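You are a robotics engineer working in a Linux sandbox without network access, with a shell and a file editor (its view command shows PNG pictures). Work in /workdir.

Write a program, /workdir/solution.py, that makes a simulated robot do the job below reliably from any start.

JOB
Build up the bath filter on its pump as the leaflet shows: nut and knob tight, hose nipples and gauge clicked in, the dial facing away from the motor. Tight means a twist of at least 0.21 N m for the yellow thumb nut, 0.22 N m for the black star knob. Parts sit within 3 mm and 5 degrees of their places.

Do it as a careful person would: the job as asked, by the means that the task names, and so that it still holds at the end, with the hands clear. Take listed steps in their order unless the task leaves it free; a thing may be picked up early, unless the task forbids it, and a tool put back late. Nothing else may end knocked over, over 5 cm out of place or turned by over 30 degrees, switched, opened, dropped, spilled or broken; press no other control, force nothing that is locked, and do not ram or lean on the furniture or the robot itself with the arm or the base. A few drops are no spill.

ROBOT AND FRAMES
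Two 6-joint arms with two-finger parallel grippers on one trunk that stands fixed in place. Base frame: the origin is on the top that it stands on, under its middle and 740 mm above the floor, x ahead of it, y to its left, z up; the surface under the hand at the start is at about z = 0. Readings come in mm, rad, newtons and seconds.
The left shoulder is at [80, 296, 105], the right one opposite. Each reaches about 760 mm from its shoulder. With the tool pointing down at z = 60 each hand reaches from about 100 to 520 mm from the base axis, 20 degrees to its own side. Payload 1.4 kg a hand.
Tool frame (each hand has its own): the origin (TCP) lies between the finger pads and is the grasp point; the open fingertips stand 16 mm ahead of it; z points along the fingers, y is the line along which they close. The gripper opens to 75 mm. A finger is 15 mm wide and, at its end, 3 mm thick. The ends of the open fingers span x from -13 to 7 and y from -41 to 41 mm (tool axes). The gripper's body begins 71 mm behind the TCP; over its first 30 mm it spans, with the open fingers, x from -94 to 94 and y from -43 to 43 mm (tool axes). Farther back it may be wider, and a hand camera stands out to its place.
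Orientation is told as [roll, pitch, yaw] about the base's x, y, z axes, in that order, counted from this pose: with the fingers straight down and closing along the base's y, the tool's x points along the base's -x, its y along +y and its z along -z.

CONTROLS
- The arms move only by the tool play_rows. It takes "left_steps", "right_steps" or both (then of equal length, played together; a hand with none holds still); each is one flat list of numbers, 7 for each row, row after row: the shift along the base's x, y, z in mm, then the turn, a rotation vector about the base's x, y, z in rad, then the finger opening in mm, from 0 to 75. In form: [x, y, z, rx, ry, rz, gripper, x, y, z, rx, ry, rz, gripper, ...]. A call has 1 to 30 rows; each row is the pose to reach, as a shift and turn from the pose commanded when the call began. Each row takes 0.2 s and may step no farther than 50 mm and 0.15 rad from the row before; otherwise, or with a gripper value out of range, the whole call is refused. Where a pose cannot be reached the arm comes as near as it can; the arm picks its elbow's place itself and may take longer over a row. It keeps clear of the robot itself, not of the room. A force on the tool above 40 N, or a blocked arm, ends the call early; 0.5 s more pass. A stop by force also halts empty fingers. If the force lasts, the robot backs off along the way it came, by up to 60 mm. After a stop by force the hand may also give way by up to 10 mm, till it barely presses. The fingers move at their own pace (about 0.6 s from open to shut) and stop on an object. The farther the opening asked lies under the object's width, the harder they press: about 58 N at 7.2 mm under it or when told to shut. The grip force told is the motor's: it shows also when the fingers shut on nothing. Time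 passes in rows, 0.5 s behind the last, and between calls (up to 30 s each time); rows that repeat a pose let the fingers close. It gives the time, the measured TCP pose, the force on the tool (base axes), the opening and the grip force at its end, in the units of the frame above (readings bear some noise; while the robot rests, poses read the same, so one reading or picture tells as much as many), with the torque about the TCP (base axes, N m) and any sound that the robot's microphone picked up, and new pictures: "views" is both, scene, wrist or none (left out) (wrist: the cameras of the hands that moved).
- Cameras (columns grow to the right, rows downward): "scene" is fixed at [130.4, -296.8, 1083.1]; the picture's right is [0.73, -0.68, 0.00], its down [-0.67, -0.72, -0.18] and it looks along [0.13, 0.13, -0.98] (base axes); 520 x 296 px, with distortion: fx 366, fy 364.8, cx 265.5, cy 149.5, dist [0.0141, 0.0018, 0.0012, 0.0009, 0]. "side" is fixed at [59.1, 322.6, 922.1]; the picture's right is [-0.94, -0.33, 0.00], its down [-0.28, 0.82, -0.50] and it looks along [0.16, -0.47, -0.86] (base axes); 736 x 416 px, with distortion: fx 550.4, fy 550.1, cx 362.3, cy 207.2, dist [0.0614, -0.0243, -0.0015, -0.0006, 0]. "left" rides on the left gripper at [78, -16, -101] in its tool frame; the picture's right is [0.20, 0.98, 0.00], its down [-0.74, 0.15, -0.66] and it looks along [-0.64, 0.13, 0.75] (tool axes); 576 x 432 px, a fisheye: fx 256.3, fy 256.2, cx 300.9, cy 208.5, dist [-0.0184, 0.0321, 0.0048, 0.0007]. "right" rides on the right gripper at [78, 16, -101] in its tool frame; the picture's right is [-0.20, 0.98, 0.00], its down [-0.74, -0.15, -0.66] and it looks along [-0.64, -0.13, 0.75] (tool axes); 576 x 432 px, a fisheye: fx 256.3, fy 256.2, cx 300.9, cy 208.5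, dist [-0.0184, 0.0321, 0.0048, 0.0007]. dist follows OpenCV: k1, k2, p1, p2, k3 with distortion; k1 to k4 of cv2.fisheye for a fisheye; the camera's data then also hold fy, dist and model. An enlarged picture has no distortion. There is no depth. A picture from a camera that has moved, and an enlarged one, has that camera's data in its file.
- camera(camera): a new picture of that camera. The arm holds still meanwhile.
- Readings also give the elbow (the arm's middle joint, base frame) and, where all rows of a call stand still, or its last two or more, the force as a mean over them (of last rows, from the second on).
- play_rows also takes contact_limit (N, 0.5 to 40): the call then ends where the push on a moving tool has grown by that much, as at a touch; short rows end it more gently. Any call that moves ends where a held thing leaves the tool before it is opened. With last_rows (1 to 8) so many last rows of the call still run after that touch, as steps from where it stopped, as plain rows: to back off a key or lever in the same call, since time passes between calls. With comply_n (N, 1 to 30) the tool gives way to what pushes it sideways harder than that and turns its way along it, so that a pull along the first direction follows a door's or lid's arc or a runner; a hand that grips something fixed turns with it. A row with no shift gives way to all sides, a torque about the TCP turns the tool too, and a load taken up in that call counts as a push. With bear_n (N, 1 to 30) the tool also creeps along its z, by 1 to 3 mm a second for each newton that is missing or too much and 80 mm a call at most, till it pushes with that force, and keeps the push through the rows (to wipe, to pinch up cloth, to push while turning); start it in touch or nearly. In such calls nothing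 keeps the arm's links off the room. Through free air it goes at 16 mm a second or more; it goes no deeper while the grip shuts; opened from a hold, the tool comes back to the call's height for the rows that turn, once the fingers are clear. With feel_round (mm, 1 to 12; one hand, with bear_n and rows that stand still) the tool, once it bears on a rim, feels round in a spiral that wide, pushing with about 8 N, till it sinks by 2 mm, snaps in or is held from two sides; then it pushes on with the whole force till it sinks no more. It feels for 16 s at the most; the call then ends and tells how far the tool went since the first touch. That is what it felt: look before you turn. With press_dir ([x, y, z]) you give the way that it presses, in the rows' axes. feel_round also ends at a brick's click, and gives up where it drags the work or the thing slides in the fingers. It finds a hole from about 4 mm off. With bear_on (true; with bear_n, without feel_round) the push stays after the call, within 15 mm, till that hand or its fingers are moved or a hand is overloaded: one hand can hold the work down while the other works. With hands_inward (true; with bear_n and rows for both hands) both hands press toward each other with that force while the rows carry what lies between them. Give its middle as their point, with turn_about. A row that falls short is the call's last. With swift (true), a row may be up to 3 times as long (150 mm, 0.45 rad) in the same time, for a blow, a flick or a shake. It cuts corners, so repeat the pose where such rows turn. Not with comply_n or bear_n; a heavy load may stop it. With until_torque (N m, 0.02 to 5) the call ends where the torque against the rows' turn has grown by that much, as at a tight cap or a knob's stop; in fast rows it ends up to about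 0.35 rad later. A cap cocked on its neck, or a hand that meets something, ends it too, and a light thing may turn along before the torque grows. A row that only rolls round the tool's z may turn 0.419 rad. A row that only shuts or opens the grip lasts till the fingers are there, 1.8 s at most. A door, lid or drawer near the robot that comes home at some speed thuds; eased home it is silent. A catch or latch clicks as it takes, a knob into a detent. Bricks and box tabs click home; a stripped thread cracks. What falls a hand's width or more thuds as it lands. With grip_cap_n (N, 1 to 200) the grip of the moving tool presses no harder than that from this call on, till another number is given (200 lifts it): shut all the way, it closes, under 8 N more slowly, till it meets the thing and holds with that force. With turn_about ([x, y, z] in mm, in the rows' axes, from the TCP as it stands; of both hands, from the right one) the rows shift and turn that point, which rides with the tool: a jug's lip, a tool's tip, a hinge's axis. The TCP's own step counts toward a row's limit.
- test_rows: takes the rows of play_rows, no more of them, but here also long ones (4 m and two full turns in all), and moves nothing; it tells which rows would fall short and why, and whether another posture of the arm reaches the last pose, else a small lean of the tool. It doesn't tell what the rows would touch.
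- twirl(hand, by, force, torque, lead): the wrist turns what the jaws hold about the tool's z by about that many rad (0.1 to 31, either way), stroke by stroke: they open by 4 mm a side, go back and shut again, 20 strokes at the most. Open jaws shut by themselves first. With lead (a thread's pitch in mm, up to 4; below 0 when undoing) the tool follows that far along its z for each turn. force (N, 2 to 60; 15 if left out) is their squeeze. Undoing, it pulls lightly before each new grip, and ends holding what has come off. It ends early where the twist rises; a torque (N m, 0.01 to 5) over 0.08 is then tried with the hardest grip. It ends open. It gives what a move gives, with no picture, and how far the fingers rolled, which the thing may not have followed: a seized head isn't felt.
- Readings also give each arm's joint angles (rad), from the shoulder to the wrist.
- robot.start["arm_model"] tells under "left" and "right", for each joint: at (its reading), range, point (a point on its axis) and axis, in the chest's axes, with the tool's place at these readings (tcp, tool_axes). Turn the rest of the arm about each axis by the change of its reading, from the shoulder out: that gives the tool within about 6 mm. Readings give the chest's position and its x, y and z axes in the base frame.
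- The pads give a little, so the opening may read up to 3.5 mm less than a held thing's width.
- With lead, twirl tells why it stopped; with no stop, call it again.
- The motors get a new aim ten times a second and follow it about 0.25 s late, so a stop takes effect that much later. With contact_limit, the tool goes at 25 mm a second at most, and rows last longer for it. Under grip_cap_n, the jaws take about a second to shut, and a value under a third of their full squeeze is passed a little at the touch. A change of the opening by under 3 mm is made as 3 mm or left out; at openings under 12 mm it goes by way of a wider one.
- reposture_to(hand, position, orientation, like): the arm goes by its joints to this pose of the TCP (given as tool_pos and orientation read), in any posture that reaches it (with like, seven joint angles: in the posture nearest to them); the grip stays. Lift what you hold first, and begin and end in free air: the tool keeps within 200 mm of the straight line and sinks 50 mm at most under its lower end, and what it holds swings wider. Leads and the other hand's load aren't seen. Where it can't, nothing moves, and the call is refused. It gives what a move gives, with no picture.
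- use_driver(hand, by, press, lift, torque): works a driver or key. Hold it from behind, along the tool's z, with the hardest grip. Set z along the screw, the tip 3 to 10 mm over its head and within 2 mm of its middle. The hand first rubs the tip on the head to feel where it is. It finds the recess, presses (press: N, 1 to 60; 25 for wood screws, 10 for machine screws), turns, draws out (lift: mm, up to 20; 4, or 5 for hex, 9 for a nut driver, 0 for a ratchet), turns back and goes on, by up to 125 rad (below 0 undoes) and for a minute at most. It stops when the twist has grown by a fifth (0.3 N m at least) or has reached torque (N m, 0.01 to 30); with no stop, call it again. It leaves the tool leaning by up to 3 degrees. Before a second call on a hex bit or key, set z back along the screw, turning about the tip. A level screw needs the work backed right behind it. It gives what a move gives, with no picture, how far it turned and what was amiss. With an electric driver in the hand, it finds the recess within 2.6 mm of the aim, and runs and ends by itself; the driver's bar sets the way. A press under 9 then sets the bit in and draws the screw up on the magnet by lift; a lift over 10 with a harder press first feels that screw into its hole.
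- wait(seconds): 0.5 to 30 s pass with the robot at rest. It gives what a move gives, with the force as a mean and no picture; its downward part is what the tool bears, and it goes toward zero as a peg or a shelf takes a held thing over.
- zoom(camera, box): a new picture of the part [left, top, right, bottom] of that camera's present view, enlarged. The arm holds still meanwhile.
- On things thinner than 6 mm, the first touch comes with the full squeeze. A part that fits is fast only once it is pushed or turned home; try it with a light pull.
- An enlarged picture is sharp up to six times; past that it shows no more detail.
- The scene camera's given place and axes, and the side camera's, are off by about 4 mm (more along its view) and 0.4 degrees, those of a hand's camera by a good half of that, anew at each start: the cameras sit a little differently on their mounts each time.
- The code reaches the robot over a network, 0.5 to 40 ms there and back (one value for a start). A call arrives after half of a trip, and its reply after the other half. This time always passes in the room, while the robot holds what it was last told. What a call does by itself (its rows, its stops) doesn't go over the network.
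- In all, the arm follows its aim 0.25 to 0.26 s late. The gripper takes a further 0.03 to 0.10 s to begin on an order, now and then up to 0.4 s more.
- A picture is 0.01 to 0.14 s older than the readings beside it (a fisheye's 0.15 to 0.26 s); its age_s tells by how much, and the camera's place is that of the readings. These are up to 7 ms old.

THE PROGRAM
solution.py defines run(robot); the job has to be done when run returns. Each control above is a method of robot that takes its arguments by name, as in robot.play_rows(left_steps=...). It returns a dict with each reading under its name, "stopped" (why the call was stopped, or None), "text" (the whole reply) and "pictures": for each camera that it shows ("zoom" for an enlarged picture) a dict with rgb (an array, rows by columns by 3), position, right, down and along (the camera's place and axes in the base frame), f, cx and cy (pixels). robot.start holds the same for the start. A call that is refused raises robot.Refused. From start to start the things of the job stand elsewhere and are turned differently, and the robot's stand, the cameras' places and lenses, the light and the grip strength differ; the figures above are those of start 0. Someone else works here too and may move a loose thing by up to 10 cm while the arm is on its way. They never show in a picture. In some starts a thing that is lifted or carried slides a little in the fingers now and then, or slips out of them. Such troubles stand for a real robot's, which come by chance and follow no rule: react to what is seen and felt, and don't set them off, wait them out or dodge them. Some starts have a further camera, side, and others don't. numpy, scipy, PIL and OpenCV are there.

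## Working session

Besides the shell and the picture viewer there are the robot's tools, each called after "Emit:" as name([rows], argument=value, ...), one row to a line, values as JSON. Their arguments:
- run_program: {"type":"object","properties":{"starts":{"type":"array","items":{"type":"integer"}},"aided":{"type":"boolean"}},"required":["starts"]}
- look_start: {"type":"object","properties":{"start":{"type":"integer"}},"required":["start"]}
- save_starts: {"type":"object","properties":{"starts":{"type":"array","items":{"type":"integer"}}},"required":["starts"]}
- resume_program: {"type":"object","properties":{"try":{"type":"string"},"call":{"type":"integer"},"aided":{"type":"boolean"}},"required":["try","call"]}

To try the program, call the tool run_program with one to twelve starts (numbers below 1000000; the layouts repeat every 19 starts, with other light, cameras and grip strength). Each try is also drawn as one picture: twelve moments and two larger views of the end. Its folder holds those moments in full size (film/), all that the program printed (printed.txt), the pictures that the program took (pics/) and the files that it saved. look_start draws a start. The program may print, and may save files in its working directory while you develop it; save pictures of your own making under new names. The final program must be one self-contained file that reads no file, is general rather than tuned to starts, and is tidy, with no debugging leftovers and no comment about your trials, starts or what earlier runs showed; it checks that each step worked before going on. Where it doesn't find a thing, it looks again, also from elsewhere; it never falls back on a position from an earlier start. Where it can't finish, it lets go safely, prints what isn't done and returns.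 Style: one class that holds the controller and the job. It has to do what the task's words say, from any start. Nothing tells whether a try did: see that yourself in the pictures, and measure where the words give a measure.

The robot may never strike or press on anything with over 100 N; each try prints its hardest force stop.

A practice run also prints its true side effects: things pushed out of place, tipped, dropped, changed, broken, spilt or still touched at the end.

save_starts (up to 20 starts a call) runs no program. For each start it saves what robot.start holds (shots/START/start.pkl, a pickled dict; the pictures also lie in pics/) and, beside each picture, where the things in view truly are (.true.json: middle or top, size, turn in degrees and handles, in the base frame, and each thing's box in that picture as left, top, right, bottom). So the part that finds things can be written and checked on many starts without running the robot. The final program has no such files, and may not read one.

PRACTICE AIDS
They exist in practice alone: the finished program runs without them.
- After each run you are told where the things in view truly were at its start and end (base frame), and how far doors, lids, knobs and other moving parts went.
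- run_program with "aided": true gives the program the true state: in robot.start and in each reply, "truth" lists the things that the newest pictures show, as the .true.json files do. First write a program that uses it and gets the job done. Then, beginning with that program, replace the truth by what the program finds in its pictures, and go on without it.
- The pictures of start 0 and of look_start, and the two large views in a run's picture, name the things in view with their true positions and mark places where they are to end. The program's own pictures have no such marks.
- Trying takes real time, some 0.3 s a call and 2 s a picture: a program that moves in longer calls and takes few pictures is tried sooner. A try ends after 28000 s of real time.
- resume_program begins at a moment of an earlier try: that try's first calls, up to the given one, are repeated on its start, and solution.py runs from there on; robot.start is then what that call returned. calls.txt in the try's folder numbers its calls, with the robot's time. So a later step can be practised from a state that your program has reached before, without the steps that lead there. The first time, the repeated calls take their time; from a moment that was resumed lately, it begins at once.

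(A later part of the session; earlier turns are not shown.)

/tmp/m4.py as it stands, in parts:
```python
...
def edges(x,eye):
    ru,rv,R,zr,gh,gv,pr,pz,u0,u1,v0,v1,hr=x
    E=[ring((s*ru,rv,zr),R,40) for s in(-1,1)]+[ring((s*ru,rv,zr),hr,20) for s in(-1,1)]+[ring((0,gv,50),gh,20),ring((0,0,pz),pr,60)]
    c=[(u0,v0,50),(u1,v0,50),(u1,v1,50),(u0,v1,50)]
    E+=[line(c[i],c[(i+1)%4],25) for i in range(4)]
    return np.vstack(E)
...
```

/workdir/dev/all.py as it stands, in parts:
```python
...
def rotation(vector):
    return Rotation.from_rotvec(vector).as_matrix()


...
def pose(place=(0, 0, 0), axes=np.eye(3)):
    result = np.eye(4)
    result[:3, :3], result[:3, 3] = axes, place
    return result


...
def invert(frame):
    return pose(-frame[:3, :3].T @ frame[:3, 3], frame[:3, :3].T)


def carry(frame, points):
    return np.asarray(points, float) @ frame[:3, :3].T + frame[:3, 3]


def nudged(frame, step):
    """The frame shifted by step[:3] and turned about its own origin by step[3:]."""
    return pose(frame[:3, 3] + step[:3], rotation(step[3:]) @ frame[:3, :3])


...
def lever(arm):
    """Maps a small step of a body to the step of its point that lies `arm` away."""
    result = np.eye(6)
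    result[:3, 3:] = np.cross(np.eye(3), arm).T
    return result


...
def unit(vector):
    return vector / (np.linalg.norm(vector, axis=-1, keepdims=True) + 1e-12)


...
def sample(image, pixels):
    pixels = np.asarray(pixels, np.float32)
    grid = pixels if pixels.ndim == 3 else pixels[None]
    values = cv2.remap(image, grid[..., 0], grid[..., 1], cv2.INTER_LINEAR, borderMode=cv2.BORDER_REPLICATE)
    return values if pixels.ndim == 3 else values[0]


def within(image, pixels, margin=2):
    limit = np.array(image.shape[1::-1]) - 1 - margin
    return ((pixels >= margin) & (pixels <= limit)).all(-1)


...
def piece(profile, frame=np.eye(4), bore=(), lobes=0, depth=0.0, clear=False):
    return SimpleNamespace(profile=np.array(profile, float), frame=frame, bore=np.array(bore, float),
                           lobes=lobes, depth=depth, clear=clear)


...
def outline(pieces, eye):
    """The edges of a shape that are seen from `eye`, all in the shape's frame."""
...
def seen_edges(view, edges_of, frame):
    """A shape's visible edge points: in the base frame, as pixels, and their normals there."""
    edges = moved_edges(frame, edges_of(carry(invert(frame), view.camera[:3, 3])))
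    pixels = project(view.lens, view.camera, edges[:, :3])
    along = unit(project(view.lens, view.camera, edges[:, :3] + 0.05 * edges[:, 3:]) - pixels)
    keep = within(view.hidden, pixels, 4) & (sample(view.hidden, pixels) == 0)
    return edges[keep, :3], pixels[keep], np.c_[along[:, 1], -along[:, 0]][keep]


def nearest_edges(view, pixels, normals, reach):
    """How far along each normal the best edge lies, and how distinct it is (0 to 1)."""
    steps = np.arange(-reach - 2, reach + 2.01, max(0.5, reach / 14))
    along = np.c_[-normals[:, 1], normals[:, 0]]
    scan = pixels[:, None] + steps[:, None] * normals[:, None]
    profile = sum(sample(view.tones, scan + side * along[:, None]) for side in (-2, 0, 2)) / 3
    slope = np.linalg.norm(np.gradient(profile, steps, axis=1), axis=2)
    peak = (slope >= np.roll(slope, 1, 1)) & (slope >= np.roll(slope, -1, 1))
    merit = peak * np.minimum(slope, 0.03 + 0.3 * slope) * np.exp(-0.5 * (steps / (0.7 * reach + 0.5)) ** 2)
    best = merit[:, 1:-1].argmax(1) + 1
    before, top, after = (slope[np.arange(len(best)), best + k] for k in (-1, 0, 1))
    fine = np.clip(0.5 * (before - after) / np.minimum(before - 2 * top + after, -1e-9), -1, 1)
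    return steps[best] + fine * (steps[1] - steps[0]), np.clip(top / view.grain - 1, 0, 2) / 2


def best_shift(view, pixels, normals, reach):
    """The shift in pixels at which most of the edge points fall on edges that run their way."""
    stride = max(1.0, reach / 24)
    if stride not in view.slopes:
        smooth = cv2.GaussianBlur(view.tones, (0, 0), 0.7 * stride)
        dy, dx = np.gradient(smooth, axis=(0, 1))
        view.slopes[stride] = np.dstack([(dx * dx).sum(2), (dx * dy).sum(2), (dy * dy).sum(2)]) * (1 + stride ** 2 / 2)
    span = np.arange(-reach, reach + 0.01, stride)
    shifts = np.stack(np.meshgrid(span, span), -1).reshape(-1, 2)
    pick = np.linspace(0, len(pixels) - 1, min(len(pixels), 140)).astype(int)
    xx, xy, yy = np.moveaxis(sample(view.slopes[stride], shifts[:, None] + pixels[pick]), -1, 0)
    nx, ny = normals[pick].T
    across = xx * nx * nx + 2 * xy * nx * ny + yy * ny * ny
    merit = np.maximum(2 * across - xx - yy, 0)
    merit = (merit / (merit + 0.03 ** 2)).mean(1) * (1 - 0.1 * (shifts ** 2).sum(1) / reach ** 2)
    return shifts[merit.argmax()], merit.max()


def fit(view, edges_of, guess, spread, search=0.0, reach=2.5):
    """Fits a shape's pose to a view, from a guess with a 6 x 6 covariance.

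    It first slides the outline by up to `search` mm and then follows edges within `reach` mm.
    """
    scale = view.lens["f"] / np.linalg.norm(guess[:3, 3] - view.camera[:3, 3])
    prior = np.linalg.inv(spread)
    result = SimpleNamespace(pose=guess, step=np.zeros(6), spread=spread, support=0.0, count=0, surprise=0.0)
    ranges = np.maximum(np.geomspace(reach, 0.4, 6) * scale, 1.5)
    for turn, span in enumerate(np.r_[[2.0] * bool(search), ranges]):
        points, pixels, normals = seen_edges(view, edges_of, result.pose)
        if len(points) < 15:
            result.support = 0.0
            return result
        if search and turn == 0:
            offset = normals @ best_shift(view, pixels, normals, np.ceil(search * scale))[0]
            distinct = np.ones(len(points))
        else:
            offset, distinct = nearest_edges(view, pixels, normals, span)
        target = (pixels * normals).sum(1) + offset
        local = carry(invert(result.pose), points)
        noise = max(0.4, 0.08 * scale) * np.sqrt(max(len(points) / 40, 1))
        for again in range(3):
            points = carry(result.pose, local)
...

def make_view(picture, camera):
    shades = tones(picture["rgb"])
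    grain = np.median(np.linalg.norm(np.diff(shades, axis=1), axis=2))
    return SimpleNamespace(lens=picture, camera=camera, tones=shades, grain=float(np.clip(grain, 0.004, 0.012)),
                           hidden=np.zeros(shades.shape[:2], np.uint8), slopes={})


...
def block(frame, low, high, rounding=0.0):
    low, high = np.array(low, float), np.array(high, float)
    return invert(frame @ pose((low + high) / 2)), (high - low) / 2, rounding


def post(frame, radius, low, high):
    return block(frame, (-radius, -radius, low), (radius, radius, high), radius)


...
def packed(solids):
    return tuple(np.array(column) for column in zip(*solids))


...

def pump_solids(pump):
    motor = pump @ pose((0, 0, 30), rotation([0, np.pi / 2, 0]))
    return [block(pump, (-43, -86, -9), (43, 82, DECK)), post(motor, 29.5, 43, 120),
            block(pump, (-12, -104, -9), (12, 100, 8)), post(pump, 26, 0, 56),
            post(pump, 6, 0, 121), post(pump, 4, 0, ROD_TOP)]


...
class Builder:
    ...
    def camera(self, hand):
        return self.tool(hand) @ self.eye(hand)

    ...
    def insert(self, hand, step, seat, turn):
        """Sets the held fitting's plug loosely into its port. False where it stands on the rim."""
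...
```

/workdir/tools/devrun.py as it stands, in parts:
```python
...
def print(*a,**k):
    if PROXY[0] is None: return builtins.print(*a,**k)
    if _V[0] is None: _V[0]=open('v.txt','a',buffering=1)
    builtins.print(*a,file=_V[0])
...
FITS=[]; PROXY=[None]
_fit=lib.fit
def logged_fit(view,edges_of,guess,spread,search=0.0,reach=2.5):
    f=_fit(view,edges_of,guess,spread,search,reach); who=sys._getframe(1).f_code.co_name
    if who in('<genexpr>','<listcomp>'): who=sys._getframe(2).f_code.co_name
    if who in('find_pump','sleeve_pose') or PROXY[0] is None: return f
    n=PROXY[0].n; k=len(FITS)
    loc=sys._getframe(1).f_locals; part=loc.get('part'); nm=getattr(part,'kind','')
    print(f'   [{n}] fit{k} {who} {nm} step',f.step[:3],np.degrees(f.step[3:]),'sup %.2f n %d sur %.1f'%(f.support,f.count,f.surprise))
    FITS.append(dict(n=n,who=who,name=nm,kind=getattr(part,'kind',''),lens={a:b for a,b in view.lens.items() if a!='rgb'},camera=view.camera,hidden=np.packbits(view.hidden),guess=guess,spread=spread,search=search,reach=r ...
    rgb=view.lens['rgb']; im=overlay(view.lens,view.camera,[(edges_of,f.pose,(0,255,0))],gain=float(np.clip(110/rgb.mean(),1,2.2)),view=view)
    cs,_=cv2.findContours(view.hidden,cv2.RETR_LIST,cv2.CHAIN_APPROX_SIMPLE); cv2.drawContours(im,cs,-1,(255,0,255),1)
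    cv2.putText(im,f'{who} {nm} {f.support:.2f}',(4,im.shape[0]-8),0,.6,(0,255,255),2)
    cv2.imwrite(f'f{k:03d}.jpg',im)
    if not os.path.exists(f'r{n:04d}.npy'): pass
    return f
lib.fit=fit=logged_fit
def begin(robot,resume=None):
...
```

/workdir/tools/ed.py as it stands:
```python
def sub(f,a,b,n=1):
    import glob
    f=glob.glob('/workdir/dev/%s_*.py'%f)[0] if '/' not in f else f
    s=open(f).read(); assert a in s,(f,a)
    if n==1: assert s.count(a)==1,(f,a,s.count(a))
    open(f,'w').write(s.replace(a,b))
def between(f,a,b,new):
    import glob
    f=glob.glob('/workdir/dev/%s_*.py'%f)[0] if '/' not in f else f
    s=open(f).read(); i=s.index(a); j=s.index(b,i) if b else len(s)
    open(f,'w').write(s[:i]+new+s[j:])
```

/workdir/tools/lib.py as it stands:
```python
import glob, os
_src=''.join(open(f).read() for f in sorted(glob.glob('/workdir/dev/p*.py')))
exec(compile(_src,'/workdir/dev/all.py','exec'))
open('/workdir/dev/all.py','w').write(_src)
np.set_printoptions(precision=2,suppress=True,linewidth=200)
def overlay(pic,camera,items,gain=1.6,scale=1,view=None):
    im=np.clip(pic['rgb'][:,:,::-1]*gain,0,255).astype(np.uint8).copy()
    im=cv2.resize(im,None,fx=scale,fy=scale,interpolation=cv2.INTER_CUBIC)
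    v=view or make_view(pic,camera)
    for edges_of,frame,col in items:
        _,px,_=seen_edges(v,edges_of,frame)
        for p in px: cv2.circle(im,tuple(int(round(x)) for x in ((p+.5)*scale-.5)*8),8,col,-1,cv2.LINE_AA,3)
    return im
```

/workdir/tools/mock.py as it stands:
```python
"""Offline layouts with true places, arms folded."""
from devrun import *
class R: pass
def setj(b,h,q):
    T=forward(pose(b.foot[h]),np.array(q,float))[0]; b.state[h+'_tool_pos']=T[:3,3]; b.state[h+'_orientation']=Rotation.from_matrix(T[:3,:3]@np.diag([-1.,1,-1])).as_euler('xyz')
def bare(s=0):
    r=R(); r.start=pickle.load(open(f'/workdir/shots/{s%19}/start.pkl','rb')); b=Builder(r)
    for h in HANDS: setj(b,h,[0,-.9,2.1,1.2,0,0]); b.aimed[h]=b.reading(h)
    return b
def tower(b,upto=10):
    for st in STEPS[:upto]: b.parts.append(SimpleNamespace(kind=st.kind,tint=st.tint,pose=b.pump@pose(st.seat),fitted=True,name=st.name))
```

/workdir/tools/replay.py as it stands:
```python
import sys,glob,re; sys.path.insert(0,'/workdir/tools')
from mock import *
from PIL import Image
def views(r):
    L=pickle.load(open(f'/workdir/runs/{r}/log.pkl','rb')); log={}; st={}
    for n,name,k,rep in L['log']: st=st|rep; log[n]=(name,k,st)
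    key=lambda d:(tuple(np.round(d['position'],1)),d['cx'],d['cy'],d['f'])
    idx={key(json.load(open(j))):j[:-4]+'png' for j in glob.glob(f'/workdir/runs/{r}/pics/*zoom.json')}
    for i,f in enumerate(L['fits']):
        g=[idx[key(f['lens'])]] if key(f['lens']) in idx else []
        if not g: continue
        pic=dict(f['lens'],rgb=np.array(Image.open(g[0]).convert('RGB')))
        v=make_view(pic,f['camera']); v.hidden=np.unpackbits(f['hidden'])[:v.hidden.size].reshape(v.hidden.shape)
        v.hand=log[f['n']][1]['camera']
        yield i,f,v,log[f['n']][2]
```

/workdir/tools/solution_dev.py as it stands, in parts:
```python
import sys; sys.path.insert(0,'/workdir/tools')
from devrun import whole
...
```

View /workdir/view/m.png

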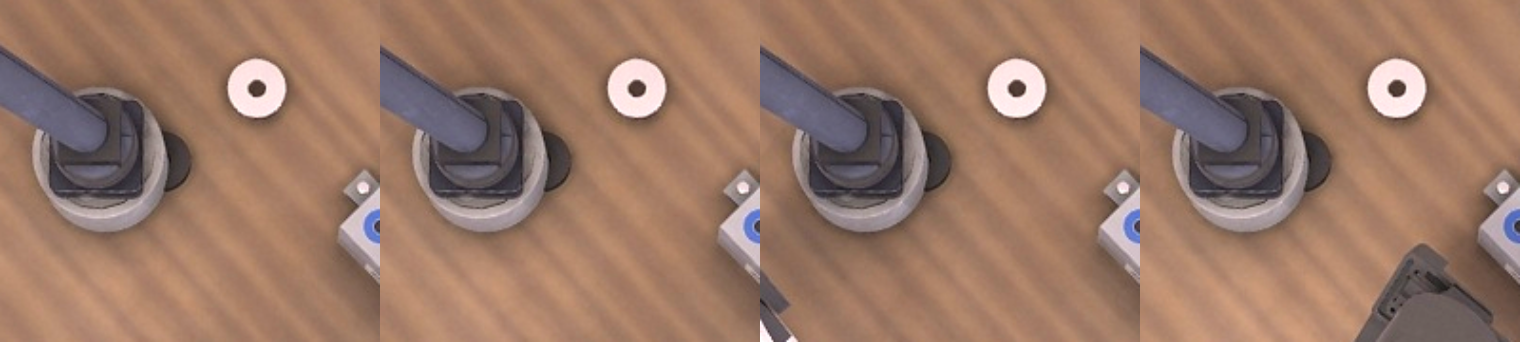

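```bash
cd /workdir; cp -r dev /workdir/tools/dev_024; export OMP_NUM_THREADS=1 OPENBLAS_NUM_THREADS=1; cat > /tmp/e1.py <<'E'
import sys; sys.path.insert(0,'/workdir/tools')
from ed import *
sub('p2','''    keep = within(view.hidden, pixels, 4) & (sample(view.hidden, pixels) == 0)
''','''    keep = within(view.hidden, pixels, 4) & (sample(view.hidden, pixels) == 0)
    if view.screens:
        keep &= ~blocked(view.screens, view.camera[:3, 3], edges[:, :3])
''')
sub('p2','''def fit(view, edges_of, guess, spread, search=0.0, reach=2.5):''','''def fit(view, edges_of, guess, spread, search=0.0, reach=2.5, start=np.zeros(6)):''')
sub('p2','''    result = SimpleNamespace(pose=guess, step=np.zeros(6), spread=spread, support=0.0, count=0, surprise=0.0)''',
'''    result = SimpleNamespace(pose=nudged(guess, start), step=start, spread=spread, support=0.0, count=0, surprise=0.0)''')
sub('p2','''def make_view(picture, camera):''','''def merit(found):
    return found.support - 0.002 * found.surprise ** 2


def best_fit(view, edges_of, guess, spread, search, enough, tries, reach=2.5):
    """Fits from the guess, and then from poses that lie in its line of sight, till a fit has enough support."""
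    centre = carry(guess, edges_of(carry(invert(guess), view.camera[:3, 3]))[:, :3].mean(0))
    across = np.linalg.svd((centre - view.camera[:3, 3])[None])[2][1:] @ lever(centre - guess[:3, 3])[:3]
    starts = np.random.default_rng(0).normal(0, 1.5, (tries // 2, 6)) @ np.linalg.cholesky(spread).T
    starts -= starts @ across.T @ np.linalg.solve(across @ spread @ across.T, across @ spread)
    best = fit(view, edges_of, guess, spread, search, reach)
    for start in np.stack([starts, -starts], 1).reshape(-1, 6):
        if best.support < enough:
            best = max(best, fit(view, edges_of, guess, spread, search, reach, start), key=merit)
    return best


def make_view(picture, camera):''')
sub('p2','''hidden=np.zeros(shades.shape[:2], np.uint8), slopes={})''','''hidden=np.zeros(shades.shape[:2], np.uint8), screens=(), slopes={})''')
sub('p2','''    merit = peak * np.minimum(slope, 0.03 + 0.3 * slope) * np.exp(-0.5 * (steps / (0.7 * reach + 0.5)) ** 2)
    best = merit[:, 1:-1].argmax(1) + 1''','''    worth = peak * np.minimum(slope, 0.03 + 0.3 * slope) * np.exp(-0.5 * (steps / (0.7 * reach + 0.5)) ** 2)
    best = worth[:, 1:-1].argmax(1) + 1''')
sub('p2','''    merit = np.maximum(2 * across - xx - yy, 0)
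    merit = (merit / (merit + 0.03 ** 2)).mean(1) * (1 - 0.1 * (shifts ** 2).sum(1) / reach ** 2)
    return shifts[merit.argmax()], merit.max()''','''    worth = np.maximum(2 * across - xx - yy, 0)
    worth = (worth / (worth + 0.03 ** 2)).mean(1) * (1 - 0.1 * (shifts ** 2).sum(1) / reach ** 2)
    return shifts[worth.argmax()]''')
sub('p2','np.ceil(search * scale))[0]','np.ceil(search * scale))')
sub('p3','''def pump_solids(pump):''','''def blocked(solids, eye, points):
    """Which of the points the packed solids hide from the eye."""
    frames, halves, roundings = solids
    start = (frames[:, :3, :3] @ eye + frames[:, :3, 3])[..., None]
    way = frames[:, :3, :3] @ (points - eye).T + 1e-9
    depth = np.abs(halves[..., None] / way)
    enter, leave = np.maximum((-start / way - depth).max(1), 0), np.minimum((-start / way + depth).min(1), 1)
    nearest = np.clip(-(start * way)[:, :2].sum(1) / (way[:, :2] ** 2).sum(1), enter, leave)
    radius = np.hypot(*(halves[:, :2].T - roundings)) + roundings
    return ((enter < leave) & (np.linalg.norm((start + nearest[:, None] * way)[:, :2], axis=1) < radius[:, None])).any(0)


def screens(solids):
    """Solids as they hide things: a little wider than they are, and a little lower than what stands on them."""
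    return packed([(frame, half + (1, 1, -1), rounding + (rounding > 0)) for frame, half, rounding in solids])


def pump_solids(pump):''')
E
python3 /tmp/e1.py; cat > /tmp/st.py <<'E'
import glob,re,numpy as np,collections
np.set_printoptions(precision=2,suppress=True)
S=collections.defaultdict(dict)
for r in ('024_start8','024_start13','024_start15','024_start9','023_start16','023_start11'):
    for l in open(f'/workdir/runs/{r}/v.txt'):
        m=re.match(r'\s+\[(\d+)\] fit\d+ (\w+) (\w*) step.*sup ([\d.]+) n (\d+) sur ([\d.]+)',l)
        if m: k=(m[2],m[3]); S[k][r,m[1]]=max(S[k].get((r,m[1]),0),float(m[4]))
for k in sorted(S): print(k,len(S[k]),np.percentile(list(S[k].values()),[0,5,25,50,75,100]))
E
python3 /tmp/st.py
```

```text
('see_fingers', '') 12 [0.93 0.93 0.94 0.95 0.96 0.97]
('see_load', 'disc') 94 [0.85 0.88 0.94 0.97 0.98 1.  ]
('see_load', 'gauge') 25 [0.68 0.72 0.75 0.79 0.9  0.94]
('see_load', 'knob') 19 [0.63 0.68 0.83 0.85 0.86 0.96]
('see_load', 'lid') 12 [0.77 0.78 0.83 0.86 0.9  0.91]
('see_load', 'nipple') 21 [0.67 0.67 0.8  0.83 0.87 0.93]
('see_load', 'nut') 13 [0.88 0.89 0.91 0.93 0.94 0.95]
('see_load', 'sleeve') 14 [0.44 0.48 0.58 0.6  0.62 0.66]
('see_loose', 'disc') 84 [0.77 0.85 0.88 0.92 0.94 0.99]
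('see_loose', 'gauge') 21 [0.64 0.65 0.68 0.73 0.75 0.89]
('see_loose', 'knob') 12 [0.72 0.74 0.77 0.79 0.82 0.87]
('see_loose', 'lid') 12 [0.91 0.92 0.93 0.94 0.95 0.96]
('see_loose', 'nipple') 53 [0.1  0.57 0.62 0.66 0.72 0.91]
('see_loose', 'nut') 14 [0.67 0.71 0.78 0.83 0.87 0.88]
('see_loose', 'sleeve') 12 [0.49 0.51 0.54 0.59 0.62 0.67]
('see_pump', '') 468 [0.44 0.88 0.97 0.99 0.99 1.  ]
('see_standing', 'disc') 36 [0.71 0.72 0.73 0.75 0.78 0.86]
('see_standing', 'gauge') 78 [0.45 0.55 0.69 0.71 0.72 0.86]
('see_standing', 'knob') 42 [0.71 0.74 0.79 0.82 0.86 0.88]
('see_standing', 'lid') 6 [0.83 0.83 0.83 0.85 0.88 0.88]
('see_standing', 'nipple') 23 [0.   0.15 0.65 0.71 0.76 0.92]
('see_standing', 'nut') 42 [0.69 0.72 0.77 0.79 0.81 0.85]
('see_standing', 'sleeve') 6 [0.5  0.5  0.54 0.64 0.68 0.7 ]
```

```bash
cd /workdir; export OMP_NUM_THREADS=1 OPENBLAS_NUM_THREADS=1; cat > /tmp/t1.py <<'E'
import sys,time; sys.path.insert(0,'/workdir/tools')
from replay import *
rod=screens([post(np.eye(4),6.5,DECK,ROD_TOP+2)]+pump_solids(np.eye(4))[1:2])
pe=lambda eye: DECK_EDGES[~blocked(rod,eye,DECK_EDGES[:,:3])]
for r in (0,1,3,4,6,8,9,10,13,15,17,18):
    first=set(); n=0
    for i,f,v,st in views(f'024_start{r}'):
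        if f['who']=='see_pump' and v.hand not in first: first.add(v.hand); e=pe; en=.85
        elif f['who']=='see_loose' and f['kind']=='disc' and .3<f['support']<.75 and n<3 and r not in(6,18): e=lambda eye:outline(SHAPES['disc'],eye); en=.8; n+=1
        else: continue
        if f['support']>.9: continue
        t=time.time(); g=best_fit(v,e,f['guess'],f['spread'],f['search'],en,16,f['reach'])
        print(r,i,f['who'],v.hand,'%.2f -> %.2f'%(f['support'],g.support),'sur %.1f'%g.surprise,g.step[:3],np.degrees(g.step[3:]),'%.1fs'%(time.time()-t))
E
python3 /tmp/t1.py
```

```text
Traceback (most recent call last):
  File "/tmp/t1.py", line 12, in <module>
    t=time.time(); g=best_fit(v,e,f['guess'],f['spread'],f['search'],en,16,f['reach'])
                     ~~~~~~~~^^^^^^^^^^^^^^^^^^^^^^^^^^^^^^^^^^^^^^^^^^^^^^^^^^^^^^^^^
  File "/workdir/dev/all.py", line 411, in best_fit
    best = max(best, fit(view, edges_of, guess, spread, search, reach, start), key=merit)
                     ~~~^^^^^^^^^^^^^^^^^^^^^^^^^^^^^^^^^^^^^^^^^^^^^^^^^^^^^
TypeError: logged_fit() takes from 4 to 6 positional arguments but 7 were given
```

```bash
cd /workdir; export OMP_NUM_THREADS=1 OPENBLAS_NUM_THREADS=1; python3 - <<'E'
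import sys; sys.path.insert(0,'/workdir/tools')
from ed import *
f='/workdir/tools/devrun.py'
sub(f,'''_fit=lib.fit
def logged_fit(view,edges_of,guess,spread,search=0.0,reach=2.5):
    f=_fit(view,edges_of,guess,spread,search,reach); who''','''_fit=lib.best_fit
def logged_fit(view,edges_of,guess,spread,search,enough,tries,reach=2.5):
    f=_fit(view,edges_of,guess,spread,search,enough,tries,reach); who''')
sub(f,"lib.fit=fit=logged_fit","lib.best_fit=best_fit=logged_fit")
sub(f,"hidden=np.packbits(view.hidden),","hidden=np.packbits(view.hidden),screens=view.screens,")
sub('/workdir/tools/replay.py',"        v.hand=","        v.screens=f.get('screens',()); v.hand=")
E
python3 /tmp/t1.py
```

```text
1 4 see_loose left 0.48 -> 0.89 sur 0.9 [ 1.37 -4.84  1.62] [ 0.53  0.08 -2.56] 0.2s
1 44 see_loose left 0.53 -> 0.90 sur 5.6 [-5.35 -2.06  2.85] [ 1.25  0.48 -3.32] 0.2s
1 65 see_loose left 0.33 -> 0.40 sur 1.0 [2.73 0.26 0.62] [ 0.    0.02 -2.88] 1.0s
1 183 see_pump right 0.79 -> 0.80 sur 1.6 [-0.89 -7.09  0.83] [0.06 0.77 0.79] 0.7s
3 76 see_pump right 0.37 -> 0.81 sur 2.5 [ 4.69 16.98 16.18] [ 1.87 -3.64  2.32] 0.8s
4 1 see_pump right 0.43 -> 1.00 sur 1.5 [12.04 -6.47  2.92] [-0.59 -1.69  2.37] 0.2s
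4 27 see_loose right 0.35 -> 0.36 sur 1.6 [ -5.4  -15.44  -0.25] [-0.    0.    6.26] 1.0s
4 105 see_loose right 0.41 -> 0.42 sur 0.1 [0.98 1.27 0.04] [-0.01  0.    0.03] 1.0s
4 106 see_loose right 0.33 -> 0.33 sur 0.6 [-0.92  0.85  0.2 ] [ 0.    0.03 -0.01] 1.6s
6 1 see_pump right 0.60 -> 1.00 sur 3.2 [-8.51  4.74  5.16] [ 3.53 -0.83 -2.76] 0.2s
9 240 see_pump left 0.86 -> 0.84 sur 2.9 [ 12.2   16.71 -11.08] [ 2.8  -0.26 -1.35] 1.0s
13 66 see_pump right 0.85 -> 0.85 sur 1.5 [10.83  0.28  5.85] [-0.22 -1.74  0.95] 0.3s
17 15 see_loose right 0.31 -> 0.33 sur 0.5 [-0.16 -1.25 -0.22] [-0.02 -0.03  3.1 ] 1.3s
18 1 see_pump left 0.62 -> 0.98 sur 2.5 [ 5.59  0.13 -0.53] [ 2.03  0.08 -4.64] 0.2s
```

```bash
cd /workdir; export OMP_NUM_THREADS=1 OPENBLAS_NUM_THREADS=1; cat > /tmp/t2.py <<'E'
import sys,time; sys.path.insert(0,'/workdir/tools')
from replay import *
V={'load':[],'stand':[],'loose':[]}
for r in ('024_start8','024_start13','024_start15','024_start9','023_start16'):
    best={}
    for i,f,v,st in views(r):
        if f['kind']=='gauge' and (f['n'] not in best or f['support']>best[f['n']][0]['support']): best[f['n']]=(f,v)
    st=[x for x in best.values() if x[0]['who']=='see_standing']
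    V['stand']+=st[-1:]
    V['load']+=[x for x in best.values() if x[0]['who']=='see_load'][:1]
    V['loose']+=[x for x in best.values() if x[0]['who']=='see_loose'][1:2]
def shape(R,dial,H,t):
    fr=pose((-t/2,0,H),rotation([0,np.pi/2,0]))
    return [PLUG,piece([(15.4,7.6),(28,7.6)]),piece([(0,R),(t,R)],fr),piece([(t-.1,dial),(t+.1,dial)],fr)]
for prm in [(20,17.8,46.9,20),(19.7,17.6,46.9,20),(19.4,17.4,46.9,20),(19.7,17.6,46.4,20),(20,18.1,46.4,20),(20,17.8,46.4,19.4)]:
    S=shape(*prm); print(prm)
    for k in V:
        o=[]
        for f,v in V[k]:
            sp=np.diag([2,2,2,.02,.02,.02])**2 if k!='stand' else np.diag([.5,.5,2,.01,.01,.1])**2
            v.screens=screens([block(pose(f['guess'][:3,3]*(1,1,0)),(-50,-50,0),(50,50,f['guess'][2,3]+16.4))]) if k=='stand' else ()
            g=fit(v,lambda e:outline(S,e),f['pose'],sp,0,1.5); c=carry(g.pose,UP*46.9); d=c-carry(f['guess'],UP*46.9); s=unit(c-v.camera[:3,3])
            o.append('%.2f %+.1f'%(g.support,d@s if k!='stand' else g.pose[2,3]-f['guess'][2,3]))
        print('   ',k,' | '.join(o))
E
python3 /tmp/t2.py
```

```text
(20, 17.8, 46.9, 20)
    load 0.88 +5.0 | 0.83 +2.6 | 0.88 +3.4 | 0.79 +4.6 | 0.96 +4.3
    stand 0.79 -1.5 | 0.69 -0.8 | 0.81 -0.3 | 0.75 -0.8 | 0.81 +0.5
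    loose 0.75 -0.0 | 0.91 -0.5 | 0.75 +0.1 | 0.69 -0.5 | 0.89 +0.0
(19.7, 17.6, 46.9, 20)
    load 0.81 +4.2 | 0.74 +2.0 | 0.77 +2.9 | 0.72 +3.3 | 0.93 +3.8
    stand 0.79 -1.2 | 0.71 -0.4 | 0.79 -0.0 | 0.78 -1.1 | 0.81 +0.9
    loose 0.70 -0.7 | 0.71 -1.8 | 0.64 -0.4 | 0.63 -1.2 | 0.77 -1.0
(19.4, 17.4, 46.9, 20)
    load 0.70 +3.6 | 0.70 +1.6 | 0.70 +2.4 | 0.65 +2.3 | 0.85 +3.2
    stand 0.78 -0.8 | 0.65 -0.2 | 0.78 +0.4 | 0.74 -0.4 | 0.80 +2.3
    loose 0.65 -0.8 | 0.68 -3.5 | 0.59 -0.8 | 0.52 -3.0 | 0.63 -2.2
(19.7, 17.6, 46.4, 20)
    load 0.87 +3.8 | 0.80 +1.5 | 0.78 +2.4 | 0.76 +3.2 | 0.94 +3.3
    stand 0.81 -0.9 | 0.70 +0.0 | 0.82 +0.4 | 0.77 -0.6 | 0.81 +1.4
    loose 0.73 -1.0 | 0.70 -0.8 | 0.70 -1.2 | 0.56 -1.4 | 0.65 -0.2
(20, 18.1, 46.4, 20)
    load 0.91 +4.5 | 0.87 +2.2 | 0.89 +2.9 | 0.77 +4.1 | 0.97 +3.9
    stand 0.78 -1.0 | 0.71 -0.3 | 0.78 +0.3 | 0.74 -0.4 | 0.80 +1.1
    loose 0.74 -0.7 | 0.86 -1.0 | 0.84 -0.7 | 0.71 -1.0 | 0.91 -0.4
(20, 17.8, 46.4, 19.4)
    load 0.92 +2.1 | 0.90 -0.6 | 0.96 +0.3 | 0.74 +2.1 | 0.88 +0.9
    stand 0.79 -1.0 | 0.69 +0.7 | 0.83 +3.0 | 0.61 +0.9 | 0.81 +4.3
    loose 0.71 -1.4 | 0.74 +0.0 | 0.80 -1.3 | 0.67 +0.1 | 0.82 -0.3
```

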